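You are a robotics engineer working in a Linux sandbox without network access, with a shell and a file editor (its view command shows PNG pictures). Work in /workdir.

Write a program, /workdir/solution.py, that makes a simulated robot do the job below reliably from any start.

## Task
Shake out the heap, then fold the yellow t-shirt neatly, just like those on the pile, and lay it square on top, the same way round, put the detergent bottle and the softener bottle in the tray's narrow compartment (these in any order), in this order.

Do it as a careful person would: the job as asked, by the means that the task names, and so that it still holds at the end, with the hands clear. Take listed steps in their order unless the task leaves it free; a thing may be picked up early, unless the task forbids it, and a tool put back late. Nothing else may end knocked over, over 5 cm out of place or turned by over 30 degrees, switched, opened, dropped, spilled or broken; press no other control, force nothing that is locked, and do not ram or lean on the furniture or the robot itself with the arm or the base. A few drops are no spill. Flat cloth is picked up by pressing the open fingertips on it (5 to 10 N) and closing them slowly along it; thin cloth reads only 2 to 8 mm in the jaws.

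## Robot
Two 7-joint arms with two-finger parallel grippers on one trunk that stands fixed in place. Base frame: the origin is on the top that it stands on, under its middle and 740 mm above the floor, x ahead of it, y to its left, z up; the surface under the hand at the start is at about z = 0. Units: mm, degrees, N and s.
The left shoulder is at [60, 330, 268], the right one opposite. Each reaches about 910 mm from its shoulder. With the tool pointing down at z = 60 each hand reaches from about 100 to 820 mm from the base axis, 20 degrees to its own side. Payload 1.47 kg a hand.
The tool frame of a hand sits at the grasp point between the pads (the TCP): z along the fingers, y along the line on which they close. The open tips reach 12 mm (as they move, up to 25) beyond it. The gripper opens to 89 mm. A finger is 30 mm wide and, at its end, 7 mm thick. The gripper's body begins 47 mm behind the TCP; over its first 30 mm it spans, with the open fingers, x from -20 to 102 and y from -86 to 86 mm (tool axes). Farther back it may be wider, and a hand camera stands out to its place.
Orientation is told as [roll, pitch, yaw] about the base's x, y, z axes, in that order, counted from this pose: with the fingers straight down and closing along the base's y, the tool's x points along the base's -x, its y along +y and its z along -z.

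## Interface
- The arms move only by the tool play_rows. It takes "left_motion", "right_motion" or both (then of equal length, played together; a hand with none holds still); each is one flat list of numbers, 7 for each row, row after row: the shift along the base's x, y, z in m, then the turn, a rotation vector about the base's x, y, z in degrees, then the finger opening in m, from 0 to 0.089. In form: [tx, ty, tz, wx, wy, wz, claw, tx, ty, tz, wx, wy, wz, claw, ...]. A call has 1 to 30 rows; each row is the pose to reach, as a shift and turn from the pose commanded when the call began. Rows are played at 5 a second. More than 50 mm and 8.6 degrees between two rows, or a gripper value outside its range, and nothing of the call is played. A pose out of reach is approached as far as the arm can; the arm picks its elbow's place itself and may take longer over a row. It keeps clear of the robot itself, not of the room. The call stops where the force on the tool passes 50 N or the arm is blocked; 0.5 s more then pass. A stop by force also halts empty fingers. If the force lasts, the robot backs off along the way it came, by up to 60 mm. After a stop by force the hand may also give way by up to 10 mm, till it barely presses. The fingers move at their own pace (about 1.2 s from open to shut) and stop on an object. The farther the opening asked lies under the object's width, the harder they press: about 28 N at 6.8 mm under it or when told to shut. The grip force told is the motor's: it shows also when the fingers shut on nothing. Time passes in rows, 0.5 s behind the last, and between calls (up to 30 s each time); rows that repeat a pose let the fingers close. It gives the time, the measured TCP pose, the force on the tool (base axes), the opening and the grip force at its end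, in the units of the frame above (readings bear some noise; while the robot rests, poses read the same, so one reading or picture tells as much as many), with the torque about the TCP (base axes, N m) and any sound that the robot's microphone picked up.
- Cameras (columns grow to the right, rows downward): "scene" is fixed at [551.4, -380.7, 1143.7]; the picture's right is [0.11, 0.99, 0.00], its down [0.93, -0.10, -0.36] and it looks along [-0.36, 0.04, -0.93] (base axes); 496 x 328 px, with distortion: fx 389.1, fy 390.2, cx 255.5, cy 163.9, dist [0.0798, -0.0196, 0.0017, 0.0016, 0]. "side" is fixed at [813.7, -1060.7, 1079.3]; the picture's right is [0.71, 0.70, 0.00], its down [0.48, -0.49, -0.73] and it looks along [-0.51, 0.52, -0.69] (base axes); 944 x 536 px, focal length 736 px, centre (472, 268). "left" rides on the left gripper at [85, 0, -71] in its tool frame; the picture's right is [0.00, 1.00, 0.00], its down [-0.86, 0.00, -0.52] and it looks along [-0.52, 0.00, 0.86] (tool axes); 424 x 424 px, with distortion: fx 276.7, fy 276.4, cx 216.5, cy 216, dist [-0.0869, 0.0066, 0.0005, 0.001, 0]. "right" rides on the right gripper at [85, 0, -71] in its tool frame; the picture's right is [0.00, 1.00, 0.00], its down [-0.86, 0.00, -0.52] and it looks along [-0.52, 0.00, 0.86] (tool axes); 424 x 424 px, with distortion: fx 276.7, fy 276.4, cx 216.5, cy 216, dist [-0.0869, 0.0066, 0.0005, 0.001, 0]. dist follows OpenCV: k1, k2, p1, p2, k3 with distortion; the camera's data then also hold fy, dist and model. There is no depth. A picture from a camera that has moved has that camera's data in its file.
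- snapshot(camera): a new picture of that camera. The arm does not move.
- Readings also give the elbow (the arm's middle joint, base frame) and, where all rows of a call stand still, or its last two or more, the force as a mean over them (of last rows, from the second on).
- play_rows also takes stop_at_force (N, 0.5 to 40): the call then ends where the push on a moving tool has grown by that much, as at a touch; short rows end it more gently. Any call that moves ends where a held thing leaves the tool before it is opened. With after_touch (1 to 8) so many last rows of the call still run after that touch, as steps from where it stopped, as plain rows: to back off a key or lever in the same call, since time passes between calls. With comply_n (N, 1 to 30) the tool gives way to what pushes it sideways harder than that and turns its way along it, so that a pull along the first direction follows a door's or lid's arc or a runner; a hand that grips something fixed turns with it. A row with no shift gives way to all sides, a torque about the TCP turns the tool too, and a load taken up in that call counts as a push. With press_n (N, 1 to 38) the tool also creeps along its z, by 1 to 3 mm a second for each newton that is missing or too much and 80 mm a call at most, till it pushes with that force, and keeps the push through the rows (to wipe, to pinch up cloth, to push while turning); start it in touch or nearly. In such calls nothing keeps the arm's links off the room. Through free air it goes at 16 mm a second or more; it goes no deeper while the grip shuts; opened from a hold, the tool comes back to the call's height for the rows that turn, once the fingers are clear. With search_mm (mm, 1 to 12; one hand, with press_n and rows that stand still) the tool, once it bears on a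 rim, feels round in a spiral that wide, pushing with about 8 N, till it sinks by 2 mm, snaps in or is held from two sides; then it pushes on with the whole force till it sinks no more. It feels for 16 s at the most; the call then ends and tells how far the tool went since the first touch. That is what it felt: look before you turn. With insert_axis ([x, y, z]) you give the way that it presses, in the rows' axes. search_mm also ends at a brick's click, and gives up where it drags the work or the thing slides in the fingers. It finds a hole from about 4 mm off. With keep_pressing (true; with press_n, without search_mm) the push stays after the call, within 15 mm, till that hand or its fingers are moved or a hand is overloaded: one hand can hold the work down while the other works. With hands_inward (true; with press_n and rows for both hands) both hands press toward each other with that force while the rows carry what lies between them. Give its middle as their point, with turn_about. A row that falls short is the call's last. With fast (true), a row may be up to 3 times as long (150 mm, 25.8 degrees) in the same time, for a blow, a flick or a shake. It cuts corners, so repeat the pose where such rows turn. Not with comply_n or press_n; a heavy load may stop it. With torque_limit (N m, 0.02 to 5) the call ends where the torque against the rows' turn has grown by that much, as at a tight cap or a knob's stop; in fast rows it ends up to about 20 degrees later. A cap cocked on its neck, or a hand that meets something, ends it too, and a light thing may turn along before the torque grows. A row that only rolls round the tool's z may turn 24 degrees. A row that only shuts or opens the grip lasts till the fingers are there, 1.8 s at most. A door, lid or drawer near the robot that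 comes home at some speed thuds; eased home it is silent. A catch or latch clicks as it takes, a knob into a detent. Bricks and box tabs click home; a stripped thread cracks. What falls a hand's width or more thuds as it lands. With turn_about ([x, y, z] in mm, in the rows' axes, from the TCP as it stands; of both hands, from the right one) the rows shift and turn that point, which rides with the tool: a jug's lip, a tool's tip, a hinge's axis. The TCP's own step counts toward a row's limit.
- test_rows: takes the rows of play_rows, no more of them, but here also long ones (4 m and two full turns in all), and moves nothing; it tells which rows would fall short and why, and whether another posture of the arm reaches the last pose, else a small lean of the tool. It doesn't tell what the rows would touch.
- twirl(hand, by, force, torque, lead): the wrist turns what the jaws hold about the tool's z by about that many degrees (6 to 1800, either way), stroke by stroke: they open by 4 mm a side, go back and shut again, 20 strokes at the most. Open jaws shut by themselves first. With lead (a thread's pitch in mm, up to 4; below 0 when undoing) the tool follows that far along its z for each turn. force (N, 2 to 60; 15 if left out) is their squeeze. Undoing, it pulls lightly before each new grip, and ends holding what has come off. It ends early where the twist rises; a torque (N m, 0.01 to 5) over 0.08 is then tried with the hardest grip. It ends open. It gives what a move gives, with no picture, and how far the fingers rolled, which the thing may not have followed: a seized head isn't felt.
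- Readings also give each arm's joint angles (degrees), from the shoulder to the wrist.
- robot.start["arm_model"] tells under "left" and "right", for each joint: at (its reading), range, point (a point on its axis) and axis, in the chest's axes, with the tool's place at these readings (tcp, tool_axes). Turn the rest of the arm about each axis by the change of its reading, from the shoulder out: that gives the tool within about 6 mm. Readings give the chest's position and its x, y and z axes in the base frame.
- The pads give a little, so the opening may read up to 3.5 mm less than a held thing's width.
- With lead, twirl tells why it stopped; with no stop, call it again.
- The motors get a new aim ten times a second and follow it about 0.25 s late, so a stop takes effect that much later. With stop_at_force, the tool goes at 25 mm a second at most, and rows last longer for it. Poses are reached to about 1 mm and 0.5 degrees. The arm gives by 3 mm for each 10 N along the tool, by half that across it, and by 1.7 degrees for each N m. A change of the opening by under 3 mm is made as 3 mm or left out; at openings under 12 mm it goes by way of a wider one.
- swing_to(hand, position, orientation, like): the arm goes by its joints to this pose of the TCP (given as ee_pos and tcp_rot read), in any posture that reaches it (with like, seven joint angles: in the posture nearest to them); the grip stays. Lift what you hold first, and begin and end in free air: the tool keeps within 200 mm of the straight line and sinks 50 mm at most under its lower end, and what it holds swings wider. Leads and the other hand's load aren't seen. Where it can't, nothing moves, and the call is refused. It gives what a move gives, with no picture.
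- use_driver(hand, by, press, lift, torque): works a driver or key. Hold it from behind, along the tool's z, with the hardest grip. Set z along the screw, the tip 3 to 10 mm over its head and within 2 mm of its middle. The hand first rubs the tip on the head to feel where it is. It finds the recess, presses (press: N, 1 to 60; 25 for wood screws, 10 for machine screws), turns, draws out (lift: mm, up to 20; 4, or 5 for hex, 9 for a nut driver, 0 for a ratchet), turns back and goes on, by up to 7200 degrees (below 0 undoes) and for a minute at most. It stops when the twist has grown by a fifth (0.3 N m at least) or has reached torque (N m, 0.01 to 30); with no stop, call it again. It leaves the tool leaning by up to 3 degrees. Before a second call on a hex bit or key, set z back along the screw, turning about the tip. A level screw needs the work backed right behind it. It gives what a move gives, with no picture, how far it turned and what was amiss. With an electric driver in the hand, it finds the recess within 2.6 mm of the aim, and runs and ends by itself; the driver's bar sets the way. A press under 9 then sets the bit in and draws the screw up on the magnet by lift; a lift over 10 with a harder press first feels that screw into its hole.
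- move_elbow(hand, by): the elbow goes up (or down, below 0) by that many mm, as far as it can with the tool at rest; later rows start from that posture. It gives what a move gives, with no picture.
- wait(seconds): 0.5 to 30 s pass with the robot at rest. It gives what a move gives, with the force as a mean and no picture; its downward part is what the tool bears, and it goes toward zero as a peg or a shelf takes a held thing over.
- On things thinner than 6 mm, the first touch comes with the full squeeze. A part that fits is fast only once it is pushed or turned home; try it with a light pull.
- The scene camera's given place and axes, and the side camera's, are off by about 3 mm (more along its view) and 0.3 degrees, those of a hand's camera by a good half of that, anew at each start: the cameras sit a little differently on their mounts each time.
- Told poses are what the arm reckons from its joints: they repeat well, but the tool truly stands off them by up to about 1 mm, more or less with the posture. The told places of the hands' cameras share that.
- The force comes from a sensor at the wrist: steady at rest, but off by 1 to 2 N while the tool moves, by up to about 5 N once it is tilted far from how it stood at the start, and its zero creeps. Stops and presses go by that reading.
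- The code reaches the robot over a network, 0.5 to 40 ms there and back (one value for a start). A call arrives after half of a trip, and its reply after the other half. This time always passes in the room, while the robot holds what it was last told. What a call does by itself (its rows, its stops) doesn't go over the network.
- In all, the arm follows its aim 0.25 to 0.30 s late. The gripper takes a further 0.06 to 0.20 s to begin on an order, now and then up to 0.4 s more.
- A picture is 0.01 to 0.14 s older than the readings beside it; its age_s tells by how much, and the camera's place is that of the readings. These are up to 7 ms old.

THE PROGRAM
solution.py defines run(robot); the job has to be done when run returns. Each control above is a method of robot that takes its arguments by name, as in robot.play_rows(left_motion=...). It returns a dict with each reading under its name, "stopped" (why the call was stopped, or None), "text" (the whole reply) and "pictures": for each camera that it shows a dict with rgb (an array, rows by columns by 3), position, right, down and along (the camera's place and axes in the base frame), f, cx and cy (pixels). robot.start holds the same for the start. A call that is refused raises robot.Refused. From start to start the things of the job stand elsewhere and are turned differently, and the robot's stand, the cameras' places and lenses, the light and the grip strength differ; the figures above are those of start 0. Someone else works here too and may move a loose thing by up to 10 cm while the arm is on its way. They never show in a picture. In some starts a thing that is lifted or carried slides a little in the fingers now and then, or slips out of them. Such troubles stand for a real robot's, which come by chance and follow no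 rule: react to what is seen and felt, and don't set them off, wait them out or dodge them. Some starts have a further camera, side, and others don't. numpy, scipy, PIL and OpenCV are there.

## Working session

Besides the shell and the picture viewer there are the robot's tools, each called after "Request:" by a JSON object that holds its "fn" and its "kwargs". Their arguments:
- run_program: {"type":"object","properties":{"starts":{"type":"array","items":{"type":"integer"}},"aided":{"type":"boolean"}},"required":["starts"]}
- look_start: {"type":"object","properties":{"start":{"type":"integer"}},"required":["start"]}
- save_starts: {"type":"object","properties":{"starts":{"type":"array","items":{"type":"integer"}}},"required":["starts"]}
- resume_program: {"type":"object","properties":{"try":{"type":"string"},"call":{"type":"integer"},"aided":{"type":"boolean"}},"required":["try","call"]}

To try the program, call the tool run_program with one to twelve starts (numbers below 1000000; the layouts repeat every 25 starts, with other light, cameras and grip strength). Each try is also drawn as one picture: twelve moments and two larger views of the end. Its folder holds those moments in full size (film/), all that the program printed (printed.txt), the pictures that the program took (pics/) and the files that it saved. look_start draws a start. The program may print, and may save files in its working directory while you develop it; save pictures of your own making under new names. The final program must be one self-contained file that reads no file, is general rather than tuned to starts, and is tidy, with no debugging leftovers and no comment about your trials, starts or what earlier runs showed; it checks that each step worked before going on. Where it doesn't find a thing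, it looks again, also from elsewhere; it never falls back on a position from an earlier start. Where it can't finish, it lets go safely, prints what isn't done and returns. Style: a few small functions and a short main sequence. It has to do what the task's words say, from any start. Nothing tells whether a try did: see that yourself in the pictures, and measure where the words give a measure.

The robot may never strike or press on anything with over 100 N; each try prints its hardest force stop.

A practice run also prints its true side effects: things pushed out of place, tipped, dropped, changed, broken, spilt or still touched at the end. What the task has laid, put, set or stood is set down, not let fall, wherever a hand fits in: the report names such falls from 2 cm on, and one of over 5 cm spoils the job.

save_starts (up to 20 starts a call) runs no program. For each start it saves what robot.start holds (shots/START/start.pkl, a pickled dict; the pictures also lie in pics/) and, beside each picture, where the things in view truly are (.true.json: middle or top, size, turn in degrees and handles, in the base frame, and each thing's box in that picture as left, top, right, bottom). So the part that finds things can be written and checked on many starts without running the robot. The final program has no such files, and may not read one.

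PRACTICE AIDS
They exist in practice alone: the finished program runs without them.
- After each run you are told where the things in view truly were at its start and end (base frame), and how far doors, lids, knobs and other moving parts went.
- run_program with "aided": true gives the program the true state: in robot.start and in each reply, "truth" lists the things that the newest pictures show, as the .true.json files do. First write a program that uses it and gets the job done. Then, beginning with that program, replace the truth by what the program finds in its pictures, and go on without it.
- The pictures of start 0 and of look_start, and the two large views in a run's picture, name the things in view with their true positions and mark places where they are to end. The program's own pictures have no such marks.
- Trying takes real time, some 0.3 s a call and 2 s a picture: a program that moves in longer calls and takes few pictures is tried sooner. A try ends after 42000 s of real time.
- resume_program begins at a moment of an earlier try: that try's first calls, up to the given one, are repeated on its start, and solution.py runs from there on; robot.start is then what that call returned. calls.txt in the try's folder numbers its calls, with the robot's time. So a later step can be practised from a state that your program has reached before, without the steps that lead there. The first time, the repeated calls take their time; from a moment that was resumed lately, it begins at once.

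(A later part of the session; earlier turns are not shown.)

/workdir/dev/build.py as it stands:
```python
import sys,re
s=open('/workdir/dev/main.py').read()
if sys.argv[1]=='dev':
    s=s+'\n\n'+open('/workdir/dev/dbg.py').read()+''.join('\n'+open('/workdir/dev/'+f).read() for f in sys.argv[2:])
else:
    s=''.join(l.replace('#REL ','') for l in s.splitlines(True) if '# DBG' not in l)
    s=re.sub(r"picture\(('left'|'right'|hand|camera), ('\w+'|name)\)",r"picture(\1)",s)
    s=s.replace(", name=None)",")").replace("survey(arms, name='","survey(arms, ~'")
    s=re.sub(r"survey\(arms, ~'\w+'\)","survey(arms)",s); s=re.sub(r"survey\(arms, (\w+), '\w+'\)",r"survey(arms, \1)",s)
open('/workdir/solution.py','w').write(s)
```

```bash
cd /workdir; ls; ls dev; cat build.py; wc -l dev/main.py; cat dev/main.py | sed -n 1,420p
```

```text
dev
pics
runs
shots
solution.py
start0
aview.py
bc.py
bm.py
build.py
bv.py
bw.py
cam.py
col.py
cv.py
cv2_.py
dbg.py
e1.py
e2.py
e3.py
e4.py
e5.py
e6.py
e7.py
endv.py
ev.py
fake.py
fake2.py
fake3.py
heap.py
hv.py
kin.py
lib0.py
lib1.py
lib2.py
main.py
main_011.py
mont.py
only_bottles.py
ov.py
ov0.png
ov1.png
ov2.png
pv.py
see1.py
see2.py
top.py
v.png
v1.png
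797 dev/main.py
"""Shakes out a t-shirt, folds it onto the pile in the tray and stands two bottles beside it.

Lengths are in mm, angles in degrees, places in the base frame. The shirt is stretched by its
cuffs, laid flat by its hem and halved. Then it is lifted by one side fold and rolled onto the
pile, which makes the other side fold.
"""
import cv2
import numpy as np
from numpy.linalg import norm
from scipy import ndimage as ndi
from scipy.spatial.transform import Rotation as Rot

HANDS = ('left', 'right')
SHOULDER = {'left': np.array([60, 330, 268.0]), 'right': np.array([60, -330, 268.0])}
CAMERA = np.array([85, 0, -71.0])    # a hand's camera in its tool frame
FINGER = 25                          # nearly shut fingertips beyond the TCP
OPEN = 89
CREEP, SLOW, BRISK, FAST = (10, 8), (45, 8), (70, 12), (100, 22)    # mm and degrees a row
TWISTED = 50                         # roll of the upper arm that calls for a new posture
SHIRT_ATTEMPTS, BOTTLE_ATTEMPTS = 2, 24
UP, LEFT, LEVEL = np.array([0, 0, 1.0]), np.array([0, 1.0, 0]), np.zeros(3)
LEANS = np.array(sorted(range(-56, 70), key=abs))
LEAN_GRID = np.array(sorted(((x, y, 0) for x in range(-60, 61, 2) for y in range(-60, 61, 2)), key=norm))

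SHIRT_WIDTH = 315
FOLDED_WIDTH, FOLDED_LENGTH, PILE_TOP = 189, 229, 46
BULGE = 14                           # how far a pinched fold spreads once it is let go
TRAY_WIDTH, TRAY_RIM, TRAY_FLOOR, NARROW_MIDDLE = 240, 16, 4, 38
BOTTLE_WIDTH, BOTTLE_SHOULDER, BOTTLE_TOP, CAP_WIDTH = 48, 88, 127, 25
BOTTLE_GRIP, CARRY, ABOVE_BOTTLE = 68, 103, 165    # heights of the fingertips
BOTTLES = {'softener bottle': ('pink', 'white'), 'detergent bottle': ('brown', 'orange')}    # body, cap


class Failed(Exception):
    """A step did not work out."""


def require(condition, problem):
    if not condition:
        raise Failed(problem)


# ---------------------------------------------------------------- geometry

def vec(x, y, z=0):
    return np.array([x, y, z], float)


def flat(p):
    return vec(p[0], p[1])


def unit(v):
    return v / (norm(v, axis=-1, keepdims=True) + 1e-9)


def leftward(v):
    return np.cross(UP, v)


def frame(v):
    return np.array([v, leftward(v)])


def heading(v):
    return np.degrees(np.arctan2(v[1], v[0]))


def toward(angle):
    return vec(np.cos(np.radians(angle)), np.sin(np.radians(angle)))


def wrap(angle):
    return (angle + 180) % 360 - 180


def tilt(lean):
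    return Rot.from_rotvec([lean[1], -lean[0], 0], degrees=True)


def tool(yaw, lean):
    """Tool axes: the camera on the side `yaw`, the fingers leaning toward `lean` by its length."""
    return tilt(lean) * Rot.from_euler('xz', [180, yaw], degrees=True)


def wrist(hand, tip, lean):
    """The wrist's middle seen from the shoulder, and the tool's axis; for one lean or many."""
    size = norm(lean, axis=-1, keepdims=True) + 1e-9
    axis = np.cos(np.radians(size)) * UP - np.sin(np.radians(size)) * lean / size
    return tip + axis * (247 + FINGER) - SHOULDER[hand], axis


def strain(hand, tip, leans):
    """For each lean, by how much the arm overreaches or swings its elbow back toward the wall."""
    upper_arm, forearm, wrist_offset = 298, 351, 76
    joint, axis = wrist(hand, tip, leans)
    out = unit(joint * (1, 1, 0))
    joint = joint - wrist_offset * unit(out - (out * axis).sum(1, keepdims=True) * axis)
    reach = norm(joint, axis=1)
    bend = np.arccos(np.clip((upper_arm ** 2 + reach ** 2 - forearm ** 2) / (2 * upper_arm * reach), -1, 1))
    rise = np.arctan2(joint[:, 2], (joint * out).sum(1)) + bend
    return np.maximum([185 - reach, reach - 628, -85 - upper_arm * np.cos(rise)], 0).sum(0)


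def at(hand, tip, yaw=None, grip=None, lean=LEVEL):
    """A waypoint (fingertips, yaw, lean, opening), leaning as much more as the reach demands."""
    out = unit(flat(tip - SHOULDER[hand]))
    leans = lean + out * LEANS[:, None]
    return tip, heading(out) if yaw is None else yaw, leans[np.argmin(strain(hand, tip, leans))], grip


def crowded(tips):
    return len(tips) == 2 and norm(tips['left'] - tips['right']) < 190


def together(tips, yaws, grip):
    """Waypoints for one hand or both; hands that are close lean apart to keep the wrists clear."""
    leans = dict.fromkeys(tips, LEVEL)
    if crowded(tips):
        gap = flat(tips['left'] - tips['right'])
        apart = unit(gap) * np.clip((185 - norm(gap)) / 4, 0, 8)
        choices = {'left': LEAN_GRID - apart, 'right': LEAN_GRID + apart}
        best = np.argmin(sum(strain(hand, tips[hand], choices[hand]) for hand in HANDS))
        leans = {hand: choices[hand][best] for hand in HANDS}
    return {hand: at(hand, tips[hand], yaws[hand], grip, leans[hand]) for hand in tips}


def jaws_along(hand, tip, direction):
    """The yaw nearest to the wrist's middle with which the jaws close along `direction`."""
    out = heading(tip - SHOULDER[hand])
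    return out + (heading(direction) - out) % 180 - 90


def looking(eye, direction, down):
    """The waypoint that puts a hand's camera at `eye`, looking so many degrees down."""
    yaw, lean = direction + 180, toward(direction) * (59 - down)
    return eye + tool(yaw, lean).apply(FINGER * UP - CAMERA), yaw, lean, OPEN


MIDDLE_VIEW = looking(vec(560, -280, 565), 180, 63)
END_VIEW = looking(vec(480, -560, 480), 180, 72)
TRAY_VIEW = looking(vec(470, 155, 480), 180, 75)
MIDWAY, GATE = vec(440, -330), vec(300, -100)    # the bottles' way, wide of the right arm's base
LEFT_ASIDE = at('left', vec(370, 480, 330), grip=OPEN)


# ---------------------------------------------------------------- arms

class Arms:
    """Moves the hands through waypoints. None in a waypoint keeps the value before it."""

    def __init__(self, robot):
        self.robot, self.state = robot, dict(robot.start)
        self.grip = dict.fromkeys(HANDS, OPEN)

    def read(self, hand, name):
        return np.array(self.state[f'{hand}_{name}'], float)

    def axes(self, hand):
        return Rot.from_euler('xyz', self.read(hand, 'tcp_rot'), degrees=True) * tool(180, LEVEL)

    def pose(self, hand):
        axes = self.axes(hand)
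        z = axes.apply(UP)
        lean = unit(flat(z)) * np.degrees(np.arccos(min(-z[2], 1)))
        yaw = heading((tilt(lean).inv() * axes).apply([1, 0, 0]))
        return self.read(hand, 'ee_pos') + FINGER * z, yaw, lean, self.grip[hand]

    def tip(self, hand):
        return self.pose(hand)[0]

    def yaw(self, hand):
        return self.pose(hand)[1]

    def holds(self, hand):
        return self.read(hand, 'grip_width') > self.grip[hand] + 1.3

    def picture(self, camera, name=None):  # DBG
        reply = self.robot.snapshot(camera=camera)  # DBG
        dbg_picture(self, reply, camera, name)  # DBG
        return reply['pictures'][camera]  # DBG
    #REL def picture(self, camera):
    #REL     return self.robot.snapshot(camera=camera)['pictures'][camera]

    def call(self, control, **arguments):
        try:
            reply = getattr(self.robot, control)(**arguments)
        except self.robot.Refused as refusal:
            raise Failed(refusal) from refusal
        self.state.update(reply)
        dbg_reply(self, reply)  # DBG
        return reply['stopped']

    def play(self, rows, **options):
        """Plays poses as rows. Tells whether a wanted touch ended them; any other stop fails."""
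        for first in range(0, max(map(len, rows.values())), 30):
            motion = {}
            for hand, poses in rows.items():
                start, back = self.read(hand, 'ee_pos'), self.axes(hand).inv()
                numbers = []
                for tip, yaw, lean, self.grip[hand] in poses[first:first + 30]:
                    axes = tool(yaw, lean)
                    shift = tip - FINGER * axes.apply(UP) - start
                    numbers += [*shift / 1000, *(axes * back).as_rotvec(degrees=True), self.grip[hand] / 1000]
                motion[hand + '_motion'] = list(map(float, numbers))
            stopped = self.call('play_rows', **motion, **options)
            if stopped:
                require('stop_at_force' in options, stopped)
                return True
        return False

    def move(self, pace, ways, **options):
        """Takes the hands through their lists of waypoints in step."""
        rows = {hand: [self.pose(hand)] for hand in ways}
        for k in range(max(map(len, ways.values()))):
            ends = {hand: [old if new is None else new for old, new in zip(rows[hand][-1], way[min(k, len(way) - 1)])]
                    for hand, way in ways.items()}
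            least = max(norm(ends[hand][0] - rows[hand][-1][0]) for hand in ways) // pace[0]
            for count in range(max(int(least), 1), 200):
                legs = {hand: between(hand, rows[hand][-1], ends[hand], count) for hand in ways}
                if all(within(pace, a, b) for leg in legs.values() for a, b in zip(leg, leg[1:])):
                    break
            for hand in ways:
                rows[hand] += legs[hand][1:]
        return self.play({hand: poses[1:] for hand, poses in rows.items()}, fast=pace[0] > 50, **options)

    def unwind(self, hand):
        """Brings an arm whose upper arm has rolled far round back to its plain posture."""
        if abs(self.read(hand, 'joint angles')[2]) > TWISTED:
            self.call('swing_to', hand=hand, position=self.read(hand, 'ee_pos').tolist(),
                      orientation=self.read(hand, 'tcp_rot').tolist(), like=[0, 0, 0, 90, 0, 90, 0])
            show(self, 'unwound')  # DBG


def between(hand, start, end, count):
    """The start and `count` poses on to the end; the wrist never rolls through its joint's limit."""
    side = [heading(wrist(hand, pose[0], pose[2])[0]) for pose in (start, end)]
    roll = wrap(side[1] - side[0]) + wrap(end[1] - side[1]) - wrap(start[1] - side[0])
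    return [start] + [at(hand, start[0] + t * (end[0] - start[0]), start[1] + t * roll, end[3],
                         start[2] + t * (end[2] - start[2])) for t in np.arange(1, count + 1) / count]


def within(pace, start, end):
    a, b = tool(*start[1:3]), tool(*end[1:3])
    step = end[0] - start[0] - FINGER * (b.apply(UP) - a.apply(UP))
    return norm(step) <= pace[0] and np.degrees((b * a.inv()).magnitude()) <= pace[1]


class Pair:
    """Both hands, holding one cloth, moved by the point midway between them."""

    def __init__(self, arms, span=None):
        gap = flat(arms.tip('left') - arms.tip('right'))
        self.arms, self.span, self.turn = arms, span or norm(gap), heading(gap)
        self.middle = (arms.tip('left') + arms.tip('right')) / 2
        self.yaws = {hand: arms.yaw(hand) - self.turn for hand in HANDS}

    def move(self, pace, middles, turn=None):
        by = 0 if turn is None else wrap(turn - self.turn) / len(middles)
        steps = []
        for self.middle in middles:
            self.turn += by
            half = toward(self.turn) * self.span / 2
            steps.append(together({'left': self.middle + half, 'right': self.middle - half},
                                  {hand: self.turn + self.yaws[hand] for hand in HANDS}, 0))
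        self.arms.move(pace, {hand: [step[hand] for step in steps] for hand in HANDS})
        require(all(map(self.arms.holds, HANDS)), 'the shirt left a hand')

    def stretch(self):
        for _ in range(7):
            pull = (self.arms.read('right', 'ft_force') - self.arms.read('left', 'ft_force')) @ toward(self.turn) / 2
            log('span', self.span, pull)  # DBG
            if pull > 1.5:
                break
            self.span += 30 if pull < 0.6 else 15
            self.move(SLOW, [self.middle])
        self.span -= 10


# ---------------------------------------------------------------- seeing

CELL = 2.0
GRID = np.stack(np.meshgrid(np.arange(-260, 720, CELL), np.arange(-860, 460, CELL), [0.0], indexing='ij'), -1)[:, :, 0]
ANYWHERE = np.ones(GRID.shape[:2], bool)
WORK_AREA = GRID[..., 1] < -12
TABLE = (abs(GRID[..., 0] - 380) < 260) & (abs(GRID[..., 1] + 240) < 580)
TRAY_AREA = abs(GRID[..., 1] - 160) < 220


def project(picture, points):
    axes = np.array([picture['right'], picture['down'], picture['along']])
    local = (points - np.array(picture['position'])) @ axes.T
    depth = np.where(local[..., 2] > 1, local[..., 2], np.nan)
    x, y = local[..., 0] / depth, local[..., 1] / depth
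    k1, k2, p1, p2, k3 = picture.get('dist', np.zeros(5))
    r2 = np.where(x * x + y * y < 2.2, x * x + y * y, np.nan)
    gain = 1 + r2 * (k1 + r2 * (k2 + r2 * k3))
    u = picture['f'] * (x * gain + 2 * p1 * x * y + p2 * (r2 + 2 * x * x)) + picture['cx']
    v = picture.get('fy', picture['f']) * (y * gain + p1 * (r2 + 2 * y * y) + 2 * p2 * x * y) + picture['cy']
    return np.nan_to_num(np.stack([u, v], -1), nan=-99).astype(np.float32)


def from_above(picture, height):
    """The picture's colours on the grid, taken to lie at that height; black where unseen."""
    pixels = project(picture, GRID + height * UP)
    rgb = cv2.remap(picture['rgb'], pixels[..., 0], pixels[..., 1], cv2.INTER_LINEAR)
    return cv2.GaussianBlur(rgb.astype(np.float32), (0, 0), 0.7)


def yellow(rgb):
    r, g, b = np.moveaxis(rgb, -1, 0)
    return (b + 2 < 0.29 * (r + g)) & (g > 0.58 * r) & (r > g)


def wooden(rgb):
    r, g, b = np.moveaxis(rgb + 3, -1, 0)
    return (r > 1.25 * b) & (g > 0.55 * r) & (r > 1.05 * g)


def table_colour(picture):
    """The table top is the least red thing in view."""
    pixels = cv2.blur(picture['rgb'], (7, 7)).reshape(-1, 3) + 4.0
    pixels = pixels[pixels[:, 1] > 0.5 * np.median(pixels[:, 1])]
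    order = np.argsort(pixels[:, 0] / pixels[:, 1])
    return np.median(pixels[order[len(order) // 10:len(order) // 3]], 0)


def bottle_colours(picture, height):
    """Masks of the bottles' colours, judged against the table top to cancel the light's tint."""
    r, g, b = np.moveaxis(np.log((from_above(picture, height) + 4) / table_colour(picture)), -1, 0)
    red, blue = r - g, b - g
    return {'white': (abs(red - 0.2) < 0.13) & (abs(blue - 0.05) < 0.12) & (g > -0.8),
            'pink': (red > 0.33) & (blue > 0.1),
            'orange': (red > 0.22) & (blue < -0.22) & (g > -0.9),
            'brown': (red > 0.3) & (blue < 0.1) & (g <= -0.9),
            'any': (red > 0.1) & (g > -2.6)}


def largest(mask):
    labels, _ = ndi.label(ndi.binary_opening(mask))
    return ndi.binary_fill_holes(labels == 1 + np.argmax(np.bincount(labels.ravel(), minlength=2)[1:]))


def area(mask):
    return mask.sum() * CELL ** 2


def edges(points, direction, trim=0.15):
    """The median near and far edges of a cloth along `direction`."""
    require(len(points) > 100, 'an edge of the shirt is missing')
    along, lane = points @ direction, (points @ leftward(direction) // 6).astype(int)
    lanes = np.unique(lane)
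    lanes = lanes[int(trim * len(lanes)):len(lanes) - int(trim * len(lanes))]
    return np.median(ndi.minimum(along, lane, lanes)), np.median(ndi.maximum(along, lane, lanes))


def match(mask, depth, angles, size, allowed=ANYWHERE):
    """Fits an edge pattern to the mask's outline and gives (score, origin, direction).

    depth(along, across) is how far a point lies inside the pattern, NaN where it has no say.
    """
    best = -1, LEVEL, LEVEL
    if not mask.any():
        return best
    window = np.s_[max(rows.min() - 10, 0):rows.max() + 10, max(columns.min() - 10, 0):columns.max() + 10]
    half = int(size / CELL)
    image = np.pad(mask[window] * np.float32(2) - 1, half, constant_values=-1)
    x, y = np.mgrid[-half:half + 1, -half:half + 1] * CELL
    for direction in map(toward, angles):
        inside = np.nan_to_num(depth(direction[0] * x + direction[1] * y, direction[0] * y - direction[1] * x), nan=99)
        weight = np.where(abs(inside) < 20, np.clip(inside / 3, -1, 1), 0).astype(np.float32)
        score = cv2.matchTemplate(image, weight, cv2.TM_CCORR) / abs(weight).sum() * allowed[window]
        if score.max() > best[0]:
            best = score.max(), GRID[window][np.unravel_index(score.argmax(), score.shape)], direction
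    return best


def square_end(width, length):
    return lambda along, across: np.where(along < length, np.minimum(along, width / 2 - abs(across)), np.nan)


def collar_end(along, across):
    outline = np.interp(abs(across), [0, 35, 48, 54, 62, 135], [16, 12, 0, 0, 12, 43])
    return np.where(abs(across) < 95, along - outline, np.nan)


class Shirt:
    """The yellow cloth in a picture: its outline, its points and the print on its chest."""

    def __init__(self, picture, height=3, region=WORK_AREA):
        cloth = yellow(from_above(picture, height)) & region
        self.mask = largest(cloth)
        self.points = GRID[self.mask]
        self.print = ndi.binary_opening(self.mask & ~cloth)
        self.face_up = area(largest(self.print)) > 1500

    def chest(self):
        """The middle of the print."""
        require(self.face_up, 'the front of the shirt does not show')
        return GRID[self.print].mean(0)

    def tip(self, side):
        """The corner that sticks out most toward that side, and the way in from it."""
        points = self.points[norm(self.points - flat(SHOULDER['right']), axis=1) > 215]
        require(len(points) > 500, 'the shirt is not to be seen')
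        offsets = points - points.mean(0)
        out = norm(offsets, axis=1) + offsets @ side
        tip = points[out > out.max() - 2.5].mean(0)
        return tip, unit(points[norm(points - tip, axis=1) < 22].mean(0) - tip)

    def middle(self, origin, direction, distance):
        """The middle and the width of the cloth that far from the origin."""
        line, across = origin + direction * distance, leftward(direction)
        near, far = edges(self.points[abs((self.points - line) @ direction) < 20], across)
        return line + across * ((near + far) / 2 - line @ across), far - near


def find_tray(picture):
    """The middle of the narrow compartment and the tray's direction from there."""cat: build.py: No such file or directory
```

```bash
cd /workdir/dev; sed -n 420,800p main.py; cat build.py dbg.py only_bottles.py
```

```text
    """The middle of the narrow compartment and the tray's direction from there."""
    tray = largest(wooden(from_above(picture, TRAY_RIM)) & TRAY_AREA)
    score, end, along = match(tray, square_end(TRAY_WIDTH, 110), range(-35, 36), 180)
    log('tray', score, end + along * NARROW_MIDDLE, heading(along))  # DBG
    require(score > 0.7, 'the tray is not to be seen')
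    return end + along * NARROW_MIDDLE, along


class Pile:
    """The shirts on the tray: their middle, and their bounds and top print in the tray's axes."""

    def __init__(self, picture, height):
        origin, self.along = find_tray(picture)
        shirt, axes = Shirt(picture, height, TRAY_AREA), frame(self.along)
        require(area(shirt.mask) > 0.7 * FOLDED_WIDTH * FOLDED_LENGTH, 'the pile is not to be seen')
        far, sides = (edges(shirt.points - origin, axis, 0.25) for axis in axes)
        self.middle = origin + (far[1] - FOLDED_LENGTH / 2, np.mean(sides)) @ axes
        self.bounds = np.percentile((shirt.points - origin) @ axes.T, [0.2, 99.8], axis=0)
        self.chest = axes @ (shirt.chest() - origin)


def share(mask, width):
    """How much of a disc of that width, round each cell, the mask fills."""
    reach = np.arange(-15, 16) * CELL
    disc = np.clip((width / 2 - np.hypot(*np.meshgrid(reach, reach))) / CELL + 0.5, 0, 1)
    return cv2.filter2D(mask.astype(np.float32), -1, disc / disc.sum())


def find_standing(picture, name, region=ANYWHERE):
    """The foot of that bottle, by its cap above its shoulder; None if it is not seen standing."""
    body, cap = BOTTLES[name]
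    top, shoulder = (bottle_colours(picture, height) for height in (BOTTLE_TOP, BOTTLE_SHOULDER))
    fits = [share(top[cap], CAP_WIDTH), 4 * (1 - share(top[cap], 2.4 * CAP_WIDTH)) - 1,
            share(shoulder[body] | shoulder[cap], BOTTLE_WIDTH), share(shoulder[body], BOTTLE_WIDTH) / 0.4]
    score = np.prod(np.clip(fits, 0, 1), 0) * region
    log('standing', name, score.max(), GRID[score >= 0.99 * score.max()].mean(0))  # DBG
    return GRID[score > 0.99 * score.max()].mean(0) if score.max() > 0.6 else None


# ---------------------------------------------------------------- handling cloth

def pinch(arms, grips, opening):
    """Presses the open fingertips on the cloth at each hand's (point, yaw) and shuts them."""
    tips, yaws = ({hand: grip[i] for hand, grip in grips.items()} for i in (0, 1))
    ways = {hand: [pose] for hand, pose in together({h: tips[h] + 80 * UP for h in tips}, yaws, opening).items()}
    if crowded(tips):
        ways['left'].insert(0, at('left', tips['left'] + vec(40, 150, 140), yaws['left'], opening))
    arms.move(FAST, ways)
    poses = together(tips, yaws, opening)
    for force in (7, 9, 10):
        arms.move(SLOW, {hand: [(tip + UP * hover(yaw, lean, opening), yaw, lean, opening)]
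                         for hand, (tip, yaw, lean, _) in poses.items()})
        widths = [*range(opening, 12, -8), 0]
        arms.play({hand: [(*arms.pose(hand)[:3], width) for width in widths] for hand in poses}, press_n=force)
        show(arms, 'pinched')  # DBG
        poses = {hand: pose for hand, pose in poses.items() if not arms.holds(hand)}
        if not poses:
            return
        opening += 8
        arms.move(SLOW, {hand: [(None, None, None, opening), (arms.tip(hand) + 25 * UP, None, None, None)] for hand in poses})
    raise Failed('the fingers do not catch the cloth')


def hover(yaw, lean, opening):
    """How high the fingertips' middle is when their lowest corner is just clear of the cloth."""
    x, y = tool(yaw, lean).apply(np.eye(3)[:2])
    return 3 + 15 * abs(x[2]) + (opening / 2 + 7) * abs(y[2])


def shake(arms, hands, by, times):
    poses = {hand: arms.pose(hand) for hand in hands}
    arms.play({hand: [(tip - drop * UP, *rest) for drop in (by, 0) * times] for hand, (tip, *rest) in poses.items()}, fast=True)


def let_go(arms, hands, away=vec(0, 0, 100), opening=30):
    arms.move(SLOW, {hand: [(None, None, None, opening)] for hand in hands})
    tips, yaws = {hand: arms.tip(hand) + away for hand in hands}, {hand: arms.yaw(hand) for hand in hands}
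    ways = {hand: [(arms.tip(hand) + 35 * UP, None, None, None), pose] for hand, pose in together(tips, yaws, opening).items()}
    if crowded(tips):
        ways['left'].append(at('left', tips['left'] + vec(0, 150, 60), yaws['left']))
    arms.move(BRISK, ways)


def put_down(arms):
    """After a mishap: lowers any held cloth onto the free part of the table and lets go."""
    hands = [hand for hand in HANDS if arms.grip[hand] < OPEN]
    if any(map(arms.holds, hands)):
        middle = np.mean([arms.tip(hand) for hand in hands], 0)
        ways = [together({hand: arms.tip(hand) - middle + goal for hand in hands}, {hand: arms.yaw(hand) for hand in hands}, None)
                for goal in (middle + 40 * UP, vec(400, -250, middle[2] + 40), vec(380, -250, 40))]
        arms.move(SLOW, {hand: [way[hand] for way in ways] for hand in hands})
    if hands:
        let_go(arms, hands)


# ---------------------------------------------------------------- the shirt

def survey(arms, view=MIDDLE_VIEW, name=None):
    """Takes both hands up out of the way and gives the right hand's picture."""
    arms.move(FAST, {'left': [TRAY_VIEW], 'right': [view]})
    arms.unwind('right')
    return arms.picture('right', name)


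def look_at_tray(arms, find, *arguments):
    """What `find` makes of the left hand's picture of the tray, looking from elsewhere if need be."""
    for shift in (vec(0, 0), vec(-60, 60, 30), vec(40, -50, 30)):
        if norm(arms.tip('left') - TRAY_VIEW[0] - shift) > 30:
            arms.move(FAST, {'left': [(TRAY_VIEW[0] + shift, *TRAY_VIEW[1:])]})
        try:
            return find(arms.picture('left', 'tray'), *arguments)
        except Failed as unseen:
            problem = unseen
    raise problem


def take_a_corner(arms, first_try):
    """The right hand pinches a corner of the shirt, however it lies."""
    views = [Shirt(survey(arms, view, 'find'), 20) for view in (MIDDLE_VIEW, END_VIEW)]
    points = GRID[views[0].mask | views[1].mask]
    if len(points) < 2000:
        require(not first_try, 'the shirt is not to be seen')
        points = Shirt(arms.picture('left'), PILE_TOP, TRAY_AREA).points
        require(len(points), 'the shirt is not to be seen')
        arms.move(FAST, {'left': [LEFT_ASIDE]})
        return pinch(arms, {'right': (points.mean(0) + vec(0, -40, PILE_TOP + 16), 0)}, 34)
    # Changing sides turns over a shirt that lies on its face.
    side = -LEFT if first_try or views[0].face_up else LEFT
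    eye = vec(points[:, 0].mean() + 80, points[np.argmax(points @ side), 1], 380)
    arms.move(FAST, {'left': [LEFT_ASIDE if side[1] > 0 else TRAY_VIEW],
                     'right': [looking(eye, 180 + 60 * side[1], 70)]})
    tip, inward = Shirt(arms.picture('right', 'heap')).tip(0.6 * side)
    pinch(arms, {'right': (tip + 7 * inward, jaws_along('right', tip, inward))}, 30)


def round_base(start, end, radius, height):
    """A point on the way from start to end that keeps the right hand off its own base."""
    base = flat(SHOULDER['right'])
    return base + radius * unit(unit(flat(start) - base) + unit(flat(end) - base)) + height * UP


def shake_out(arms):
    """Shakes the shirt by the held corner, takes the corner farthest from it, and lays it stretched."""
    top, corner = vec(400, -330, 625), arms.tip('right')
    arms.move(BRISK, {'right': [(corner + vec(60, 0, 300), None, None, 0), at('right', round_base(corner, top, 330, 590)), at('right', top, 0)]})
    shake(arms, ['right'], 90, 2)
    trail = [vec(360, -90, 565), vec(360, -90, 475), vec(360, -260, 235), vec(360, -540, 65)]
    arms.move(BRISK, {'right': [at('right', point, 20) for point in trail], 'left': [at('left', vec(340, 220, 420), -50, OPEN)]})
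    require(arms.holds('right'), 'the shirt left the hand')
    arms.move(FAST, {'left': [looking(vec(350, -130, 420), 110, 100)]})
    tip, inward = Shirt(arms.picture('left', 'drag')).tip(4 * LEFT)
    span = norm(flat(tip - arms.tip('right'))) - 35
    require(span > 200, 'the shirt does not unfold')
    pinch(arms, {'left': (tip + 16 * inward, jaws_along('left', tip, inward))}, 34)
    spread(Pair(arms, span))


def spread(pair):
    """Stretches the shirt between the hands and lays it down, drawing it toward the robot."""
    pair.move(BRISK, [vec(430, -270, 395)], 90)
    pair.stretch()
    pair.move(BRISK, [vec(x, -280, z) for x, z in ((510, 395), (510, 315), (400, 145), (215, TRAY_RIM + 6))])
    let_go(pair.arms, HANDS, vec(60, 0, 110))


def find_hem(arms):
    """The hem's middle and the direction up the shirt. Spreads the shirt anew till the hem shows."""
    for tries_left in (2, 1, 0):
        shirt = Shirt(survey(arms, name='A'))
        score, hem, up = match(shirt.mask, square_end(SHIRT_WIDTH, 130), range(150, 211, 2), 215)
        log('hem', score, hem, heading(up))  # DBG
        if score > 0.8:
            return shirt.middle(hem, up, 35)[0] - 35 * up, up
        require(tries_left, 'the hem does not show')
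        # Of a shirt spread by its diagonal, the far corner and the end farther from it are the cuffs.
        far = shirt.tip(vec(2, 0))
        end = max(shirt.tip(4 * LEFT), shirt.tip(-4 * LEFT), key=lambda corner: norm(corner[0] - far[0]))
        corners = dict(zip(HANDS, sorted((far, end), key=lambda corner: -corner[0][1])))
        require(corners['left'][0][1] > -330, 'the shirt does not unfold')
        pinch(arms, {hand: (tip + 14 * inward, jaws_along(hand, tip, inward)) for hand, (tip, inward) in corners.items()}, 34)
        pair = Pair(arms)
        pair.span -= 25
        pair.move(BRISK, [flat(pair.middle) + 150 * UP])
        spread(pair)


def lay_flat(arms):
    """Lifts the shirt by its hem, shakes it and lays it flat with the collar toward the robot."""
    hem, up = find_hem(arms)
    middle, half = hem + 12 * up, leftward(up) * 112
    pinch(arms, {'left': (middle - half, heading(up) - 90), 'right': (middle + half, heading(up) + 90)}, 30)
    pair, start = Pair(arms), vec(190, -255)
    pair.move(BRISK, [(flat(pair.middle) + vec(260, -255)) / 2 + 270 * UP, vec(260, -255, 510)], 90)
    shake(arms, HANDS, 55, 2)
    pair.move(SLOW, [start + 470 * UP])
    show(arms, 'hem up'); side_view(arms, 'hem_side')  # DBG
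    pair.move((55, 12), [start + vec(x, 0, z) for x, z in ((0, 445), (60, 400), (170, 305), (305, 170), (445, 20))])
    show(arms, 'laid B')  # DBG
    let_go(arms, HANDS, vec(-20, 0, 130))


def halve(arms):
    """Lifts the flat shirt across its middle and lays it down with the hem under the collar.

    Gives the print's place from the collar, which tells the collar once the hem lies beneath it.
    """
    shirt = Shirt(survey(arms, name='B'))
    chest = shirt.chest()
    score, collar, down = match(shirt.mask, collar_end, range(-14, 15, 2), 120, abs(GRID[..., 1] - chest[1]) < 45)
    require(score > 0.7, 'the collar does not show')
    middle, width = shirt.middle(collar, down, FOLDED_LENGTH - 4)
    log('halve', score, collar, heading(down), middle, width, chest - collar)  # DBG
    require(abs(width - SHIRT_WIDTH) < 25, 'the shirt does not lie flat')
    down = unit(middle - collar)
    half, yaw = leftward(down) * (width / 2 - 32), heading(down) - 90
    pinch(arms, {'left': (middle + half, yaw), 'right': (middle - half, yaw)}, 34)
    pair = Pair(arms)
    pair.move(BRISK, [flat(pair.middle) + 140 * UP, vec(250, -240, 290)], 90)
    shake(arms, HANDS, 30, 1)
    side_view(arms, 'hang_side')  # DBG
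    pair.move(SLOW, [vec(x, -240, z) for x, z in ((225, 250), (290, 200), (385, 100), (490, 14))])
    let_go(arms, HANDS)
    return frame(down) @ (chest - collar)


def stack(arms, chest):
    """Lifts the halved shirt by its left side fold and rolls it onto the pile, which it gives."""
    shirt = Shirt(survey(arms, name='C'), 8)
    score, end, up = match(shirt.mask, square_end(SHIRT_WIDTH, 45), range(165, 196), 170)
    down, width = -up, shirt.middle(end, up, 25)[1]
    collar = shirt.chest() - chest @ frame(down)
    length, aside = frame(down) @ (end - collar)
    log('stack', score, collar, heading(down), length, aside, width)  # DBG
    require(score > 0.8 and abs(length - FOLDED_LENGTH) < 18 and abs(aside) < 22 and width < SHIRT_WIDTH + 40,
            'the shirt is not folded in half')
    pile = look_at_tray(arms, Pile, PILE_TOP - 8)
    fold = collar + leftward(down) * (FOLDED_WIDTH / 2 - BULGE)
    near, far, opening = 45, length - 17, 52
    pinch(arms, {'left': (fold + near * down + 3 * UP, heading(down)), 'right': (fold + far * down + 3 * UP, heading(down))}, opening)
    goal, left = pile.middle + pile.along * ((near + far - length) / 2 - 6) + PILE_TOP * UP, leftward(pile.along)
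    pair = Pair(arms)
    pair.move(SLOW, [flat(pair.middle) + vec(0, 70, 150), flat(pair.middle) + vec(0, 170, 390)])
    pair.move(BRISK, [(pair.middle + goal + 350 * UP) / 2, goal + 133 * left + 346 * UP], heading(pile.along) + 180)
    shake(arms, HANDS, 20, 1)
    show(arms, 'over'); side_view(arms, 'over_side')  # DBG
    out = (78, 298), (-22, 223), (-122, 148), (-174, 120)
    back = (-130, 165), (-62, 168), (-8, 104), (18, 52), (60, 24)
    for way in (out, back):
        pair.move(SLOW, [goal + left * y + UP * z for y, z in way])
    let_go(arms, HANDS, 120 * UP, 40)
    return pile


def check_stack(arms, before):
    """Makes sure that the shirt covers the pile as it was, the same way round."""
    survey(arms)
    arms.picture('left', 'end'); side_view(arms, 'end_side')  # DBG
    after = look_at_tray(arms, Pile, PILE_TOP + 12)
    log('CHECK', (after.bounds - before.bounds).ravel(), 'print', after.chest - before.chest)  # DBG
    require(abs(after.bounds - before.bounds).max() < 22 and abs(after.chest - before.chest).max() < 24,
            'the shirt does not lie square on the pile')


def fold_shirt(arms):
    for attempt in range(SHIRT_ATTEMPTS):
        try:
            take_a_corner(arms, attempt == 0)
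            shake_out(arms)
            lay_flat(arms)
            return check_stack(arms, stack(arms, halve(arms)))
        except Failed as problem:
            print('Starting the shirt again:', problem)
            log('FAILED', problem); show(arms, 'failed')  # DBG
            put_down(arms)
    raise Failed('the shirt could not be folded neatly')


# ---------------------------------------------------------------- the bottles

def around(place, radius):
    return norm(GRID - flat(place), axis=-1) < radius


def locate(arms, names):
    """The feet of those bottles that are seen standing, on the table or in the tray."""
    feet = {}
    for hand, view in (('right', END_VIEW), ('left', END_VIEW), ('right', MIDDLE_VIEW)):
        picture = survey(arms, view, 'bottles') if hand == 'right' else arms.picture(hand, 'bottles')
        found = {name: find_standing(picture, name, TABLE) for name in names if name not in feet}
        feet.update({name: foot for name, foot in found.items() if foot is not None})
        if len(feet) == len(names):
            break
    return feet


def take_bottle(arms, name, foot, others):
    """Grips the bottle from above, with the jaws clear of the others, and lifts it a little."""
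    if foot[1] > GATE[1]:
        arms.move(FAST, {'left': [LEFT_ASIDE], 'right': [at('right', MIDWAY + 300 * UP)]})
    near = [other - foot for other in others if norm(other - foot) < 130]
    yaw = jaws_along('right', foot, leftward(near[0]) if near else vec(1, 0))
    for _ in range(5):
        arms.move(FAST, {'right': [at('right', foot + ABOVE_BOTTLE * UP, yaw, BOTTLE_WIDTH + 34)]})
        aim, foot = foot, find_standing(arms.picture('right', 'near'), name, around(foot, 150))
        require(foot is not None, 'it is no longer where it was')
        if norm(foot - aim) < 10:
            break
    blocked = arms.move(SLOW, {'right': [at('right', foot + z * UP, yaw) for z in (ABOVE_BOTTLE - 25, BOTTLE_GRIP)]}, stop_at_force=6)
    require(not blocked, 'the fingers met something on their way down')
    arms.play({'right': [(*arms.pose('right')[:3], BOTTLE_WIDTH + play) for play in (8, -8, -8)]})
    show(arms, 'gripped')  # DBG
    require(arms.holds('right'), 'the fingers missed it')
    arms.move(SLOW, {'right': [at('right', foot + CARRY * UP, yaw)]})


def carry(arms, points, yaw):
    arms.move(SLOW, {'right': [at('right', point + CARRY * UP, yaw) for point in points]})
    require(arms.holds('right'), 'it left the hand')


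def stand_in_tray(arms, name, offset):
    """Carries the held bottle to the narrow compartment and stands it that far left of the middle."""
    here = flat(arms.tip('right'))
    carry(arms, [here] + [point for point in (MIDWAY, GATE) if point[1] > here[1]], 90)
    if here[1] > GATE[1]:
        carry(arms, [vec(here[0], GATE[1])], 90)
    tray, along = look_at_tray(arms, find_tray)
    slot = tray + leftward(along) * offset
    arms.move(FAST, {'left': [LEFT_ASIDE]})
    carry(arms, [tray - 170 * leftward(along), slot], heading(along) + 90)
    set_down(arms)
    require(find_standing(arms.picture('right', 'put'), name, around(slot, 20)) is not None, 'it does not stand in the tray')


def set_down(arms):
    """Lowers a held bottle till it stands, lets go and rises clear of it."""
    here = flat(arms.tip('right'))
    if arms.holds('right') and arms.grip['right'] < BOTTLE_WIDTH:
        arms.move(CREEP, {'right': [(here + (BOTTLE_GRIP - 10) * UP, None, None, None)]}, stop_at_force=3)
        show(arms, 'down')  # DBG
    arms.play({'right': [(*arms.pose('right')[:3], BOTTLE_WIDTH + play) for play in (12, 32)]})
    arms.move(SLOW, {'right': [(here + (ABOVE_BOTTLE + 25) * UP, None, None, None)]})


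def stow_bottles(arms):
    """Stands both bottles in the narrow compartment, always the one nearer to it first."""
    waiting, slots = list(BOTTLES), [28, -62]
    for _ in range(BOTTLE_ATTEMPTS):
        try:
            feet = locate(arms, BOTTLES)
            seen = [name for name in waiting if name in feet]
            require(seen, 'no bottle is to be seen')
            name = max(seen, key=lambda name: feet[name][1] + 0.3 * feet[name][0])
            take_bottle(arms, name, feet.pop(name), feet.values())
            stand_in_tray(arms, name, slots[-len(waiting)])
            waiting.remove(name)
        except Failed as problem:
            print('Going for a bottle again:', problem)
            log('FAILED', problem); show(arms, 'failed')  # DBG
            if arms.tip('right')[2] < ABOVE_BOTTLE:
                set_down(arms)
        if not waiting:
            return
    raise Failed(f'the {" and the ".join(waiting)} could not be put in the tray')


def run(robot):
    arms = Arms(robot)
    for step in STEPS:
        try:
            step(arms)
        except Failed as problem:
            print('Not done:', problem)
    survey(arms)
    arms.picture('left', 'final'); show(arms, 'final')  # DBG


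STEPS = fold_shirt, stow_bottles
import sys,re
s=open('/workdir/dev/main.py').read()
if sys.argv[1]=='dev':
    s=s+'\n\n'+open('/workdir/dev/dbg.py').read()+''.join('\n'+open('/workdir/dev/'+f).read() for f in sys.argv[2:])
else:
    s=''.join(l.replace('#REL ','') for l in s.splitlines(True) if '# DBG' not in l)
    s=re.sub(r"picture\(('left'|'right'|hand|camera), ('\w+'|name)\)",r"picture(\1)",s)
    s=s.replace(", name=None)",")").replace("survey(arms, name='","survey(arms, ~'")
    s=re.sub(r"survey\(arms, ~'\w+'\)","survey(arms)",s); s=re.sub(r"survey\(arms, (\w+), '\w+'\)",r"survey(arms, \1)",s)
open('/workdir/solution.py','w').write(s)
import pickle, time
np.set_printoptions(precision=1, suppress=True, linewidth=200)
LOG = open('log.txt', 'w'); T0 = time.time(); NCALL = [0]; NAMES = {}; SEEN = {}
def log(*a): print(*[round(float(x), 2) if isinstance(x, (float, np.floating)) else x for x in a], file=LOG, flush=True)
def dbg_reply(arms, rep):
    NCALL[0] += 1
    if rep.get('stopped'): log('STOP', NCALL[0], rep['stopped']); show(arms, 'stop')
    for l in rep['text'].split('\n'):
        if not l.startswith(('left', 'right', 'time', 'chest', 'stops so far', 'hardest press', 'stopped')): log('TEXT', l)
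def show(arms, tag=''):
    log('TIME', tag, arms.state['time'], round(time.time() - T0), 'call', NCALL[0])
    for h in HANDS:
        p = arms.pose(h)
        log('  ', h[0], p[0].round(), round(p[1]), p[2][:2].round(), 'F', arms.read(h, 'ft_force'), 'w', arms.read(h, 'grip_width'), 'q', arms.read(h, 'joint angles').round().astype(int))
def dbg_picture(arms, rep, camera, name):
    NCALL[0] += 1
    for t in rep.get('truth') or []:
        if t['name'] == 'yellow t-shirt':
            log('TRUTH', name, np.array(t['own_corners'] + [t['neck']]).astype(int).tolist(), {k: v for k, v in t.items() if k not in ('name', 'corners', 'own_corners', 'neck', 'box', 'centre')})
        elif 'bottle' in t['name'] or t['name'] == 'brown offer tray':
            c = np.array(t['centre']); old = SEEN.get(t['name'], c); SEEN[t['name']] = c
            if norm(c - old) > 3: log('MOVED', t['name'], old, c, t.get('tilt'))
    if name:
        NAMES[name] = NAMES.get(name, 0) + 1
        name += '' if NAMES[name] == 1 else str(NAMES[name]); log('PIC', name, 'call', NCALL[0])
        pickle.dump((rep['pictures'][camera], rep.get('truth')), open(name + '.pkl', 'wb'))
def side_view(arms, name):
    if 'side' in arms.robot.start['pictures']: arms.picture('side', name)
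_run = run
def run(robot):
    try: _run(robot)
    except Exception:
        import traceback; log(traceback.format_exc()); print(traceback.format_exc()[-600:])
STEPS = stow_bottles,; BOTTLE_ATTEMPTS = 10
```

```bash
cd /workdir/dev; cat bw.py; cat ev.py; cat endv.py; cat top.py; ls ../runs | sed 's/_start.*//' | sort | uniq -c; nproc; free -g
```

```text
import sys,glob,re,collections
from cam import *
g={'log':lambda *a:0}; exec(open('main.py').read(),g); globals().update({k:v for k,v in g.items() if k not in('project',)})
np.set_printoptions(precision=2,suppress=True,linewidth=220)
def feats(p,h):
    r,g_,b=np.moveaxis(np.log((from_above(p,h)+4)/table_colour(p)),-1,0); return r-g_,b-g_,g_
def sh(m,w): return share(m,w)
V={}
for nm,(rb,bb,gb) in {'a':(.3,-9,-.9),'b':(.42,-.5,-.8),'c':(.5,-.5,-.7)}.items():
  for ring in (0,1):
    V[nm,ring]=(rb,bb,gb,ring)
R=collections.defaultdict(list); W=np.s_[170:460]
for f in sorted(glob.glob('/workdir/runs/01[0-9]_start*/*.pkl')):
    kind=re.sub(r'\d','',f.split('/')[-1][:-4])
    if kind not in('bottles','near','put','final','far') or re.search(r'[4-9]\.pkl|\d\d\.pkl',f) and '010_' not in f: continue
    p,tr=L(f); T={t['name']:t for t in tr}; n='detergent bottle'
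    A,B=[[x[W] for x in feats(p,h)] for h in (127,88)]
    org=lambda F:(F[0]>.22)&(F[1]<-.22)&(F[2]>-.9)
    capt=sh(org(A),25); rng=4*(1-sh((A[1]<-.5)&(A[2]>-.9),60))-1
    near=np.zeros(capt.shape,bool)
    if n in T: c=flat(T[n]['centre']); near=around(c,30)[W]
    for k,(rb,bb,gb,ring) in V.items():
        br=(B[0]>rb)&(B[1]<.1)&(B[1]>bb)&(B[2]<=gb)
        s=np.prod(np.clip([capt,sh(br|org(B),48),sh(br,48)/.4]+[rng]*ring,0,1),0)*TABLE[W]
        R[k,'false'].append(((s*~near).max(),f[14:]))
        if n in T and T[n]['centre'][2]<70:
            uv=project(p,c+[0,0,110])
            if 30<uv[0]<394 and 30<uv[1]<(250 if abs(uv[0]-212)>100 else 380):
                s=s*near; R[k,'true'].append((s.max(),f[14:],norm(GRID[W][s>=.99*s.max()].mean(0)-c)))
for k,v in R.items():
    v.sort(reverse=k[1]=='false'); print(k,len(v),[(round(float(x[0]),2),x[1][:-4].replace('_start',':')) for x in v[:4]],'median %.2f'%v[len(v)//2][0], k[1]=='true' and np.percentile([x[2] for x in v],[50,95]))
import sys
from cam import *
LOG=[]
g={'log':lambda *a:LOG.append(a)}; exec(open('main.py').read(),g); globals().update({k:v for k,v in g.items() if k not in('project',)})
np.set_printoptions(precision=0,suppress=True,linewidth=220)
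run=sys.argv[1]; R=[]
for s in sys.argv[2].split(','):
  t=things(int(s)%25)['folded yellow t-shirt']
  for f,h in (('tray',38),('end',58)):
    try: p,tr=L(f'/workdir/runs/{run}_start{s}/{f}.pkl')
    except: continue
    T=[x for x in tr or [] if x['name']=='folded yellow t-shirt']
    if T: t=max(T,key=lambda x:x['centre'][2])
    c=flat(t['centre']); a=toward(t['yaw']%180-90); F=frame(a)
    sh=Shirt(p,h,TRAY_AREA); P=sh.points-c; O=P@F.T
    sc,o,d=match(sh.mask,collar_end,range(-30,31,2),120)
    row=[*(o-c)@F.T,heading(d)-heading(a),*edges(P,F[0],.25),*edges(P,F[1],.25),*O.min(0),*O.max(0),*(GRID[sh.chest].mean(0)-c)@F.T]
    R.append((f,row))
    if f=='end': print(s,f,'collar %.2f'%sc,np.array(row[:3]),'edges',np.array(row[3:7]),'min',O.min(0),'max',O.max(0),'print',np.array(row[-2:]),area(sh.chest))
for f in ('tray','end'): print(f,np.median([r for k,r in R if k==f],0),np.std([r for k,r in R if k==f],0))
import sys
from cam import *
from mont import mont
def pile(run,s):
    import re
    t=things(int(s)%25)['folded yellow t-shirt']; return np.array(t['centre'][:2],float), t['yaw']%180-90
def endv(run,s,name='end',z=60,half=170,res=0.9):
    f=f'/workdir/runs/{run}_start{s}/{name}.pkl'
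    n=int(2*half/res)
    try: p,tr=L(f)
    except Exception: return np.zeros((n,n,3),np.uint8)
    c,a=pile(run,s); g=np.array([np.cos(np.radians(a)),np.sin(np.radians(a))]); e=np.array([-g[1],g[0]])
    U,V=np.meshgrid(np.arange(n)*res-half,np.arange(n)*res-half,indexing='ij')
    P=np.dstack([c+U[...,None]*g+V[...,None]*e,np.full_like(U,z)])
    uv=np.nan_to_num(project(p,P),nan=-99).astype(np.float32)
    im=cv2.remap(p['rgb'],uv[...,0],uv[...,1],cv2.INTER_CUBIC)[:,:,::-1]
    im=np.clip(255*(im/np.percentile(im,99.5))**0.9,0,255).astype(np.uint8).copy()
    px=lambda u,v:(int((v+half)/res),int((u+half)/res))
    cv2.rectangle(im,px(-114.5,-94.5),px(114.5,94.5),(255,0,0),1); cv2.rectangle(im,px(-139.5,-119.5),px(139.5,119.5),(0,0,255),1)
    for t in (tr or []):
        if t['name']=='yellow t-shirt':
            for i,q in enumerate(t['own_corners']+[t['neck']]):
                d=np.array(q[:2])-c; u=px(d@g,d@e); cv2.circle(im,u,2,(255,0,0),-1); cv2.putText(im,str(i+1),u,0,0.45,(0,0,255),1)
    cv2.putText(im,f'{s} {name}',(3,14),0,0.5,(255,255,255),1)
    return im
if __name__=='__main__':
    run,names,starts,cols,size=sys.argv[1:6]
    mont([endv(run,s,n,res=340/int(size)) for s in starts.split(',') for n in names.split(',')],int(cols),int(size))
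import sys
from cam import *
from mont import mont
def top(f,box=(80,620,-580,60),res=1.3,z=0,marks=True):
    try: p,tr=L(f)
    except Exception: return np.zeros((int((box[1]-box[0])/res),int((box[3]-box[2])/res),3),np.uint8)
    im=ortho(p,*box,z=z,res=res)[:,:,::-1].copy()
    im=np.clip(255*(im/np.percentile(im,99.5))**0.8,0,255).astype(np.uint8)
    for t in (tr or []) if marks else []:
        if t['name']=='yellow t-shirt':
            for i,q in enumerate(t['own_corners']+[t['neck']]):
                q=onplane(p,[np.nan_to_num(project(p,q))],z)[0]
                u=(int((q[1]-box[2])/res),int((q[0]-box[0])/res)); cv2.circle(im,u,2,(255,0,0),-1); cv2.putText(im,str(i+1),u,0,0.45,(0,0,255),1)
    cv2.putText(im,f.split('/')[-2][4:]+' '+f.split('/')[-1][:-4],(3,14),0,0.5,(255,255,255),1)
    return im
if __name__=='__main__':
    run,names,starts,cols,size=sys.argv[1:6]
    box=tuple(map(float,sys.argv[6].split(','))) if len(sys.argv)>6 else (80,620,-580,60)
    res=max(box[1]-box[0],box[3]-box[2])/int(size)
    mont([top(f'/workdir/runs/{run}_start{s}/{n}.pkl',box,res) for s in starts.split(',') for n in names.split(',')],int(cols),int(size))
      1 003
      1 004
      4 005
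     12 006
     12 007
     12 008
     12 009
     12 010
     12 011
     12 012
2
               total        used        free      shared  buff/cache   available
Mem:               3           0           3           0           0           3
Swap:              0           0           0
```

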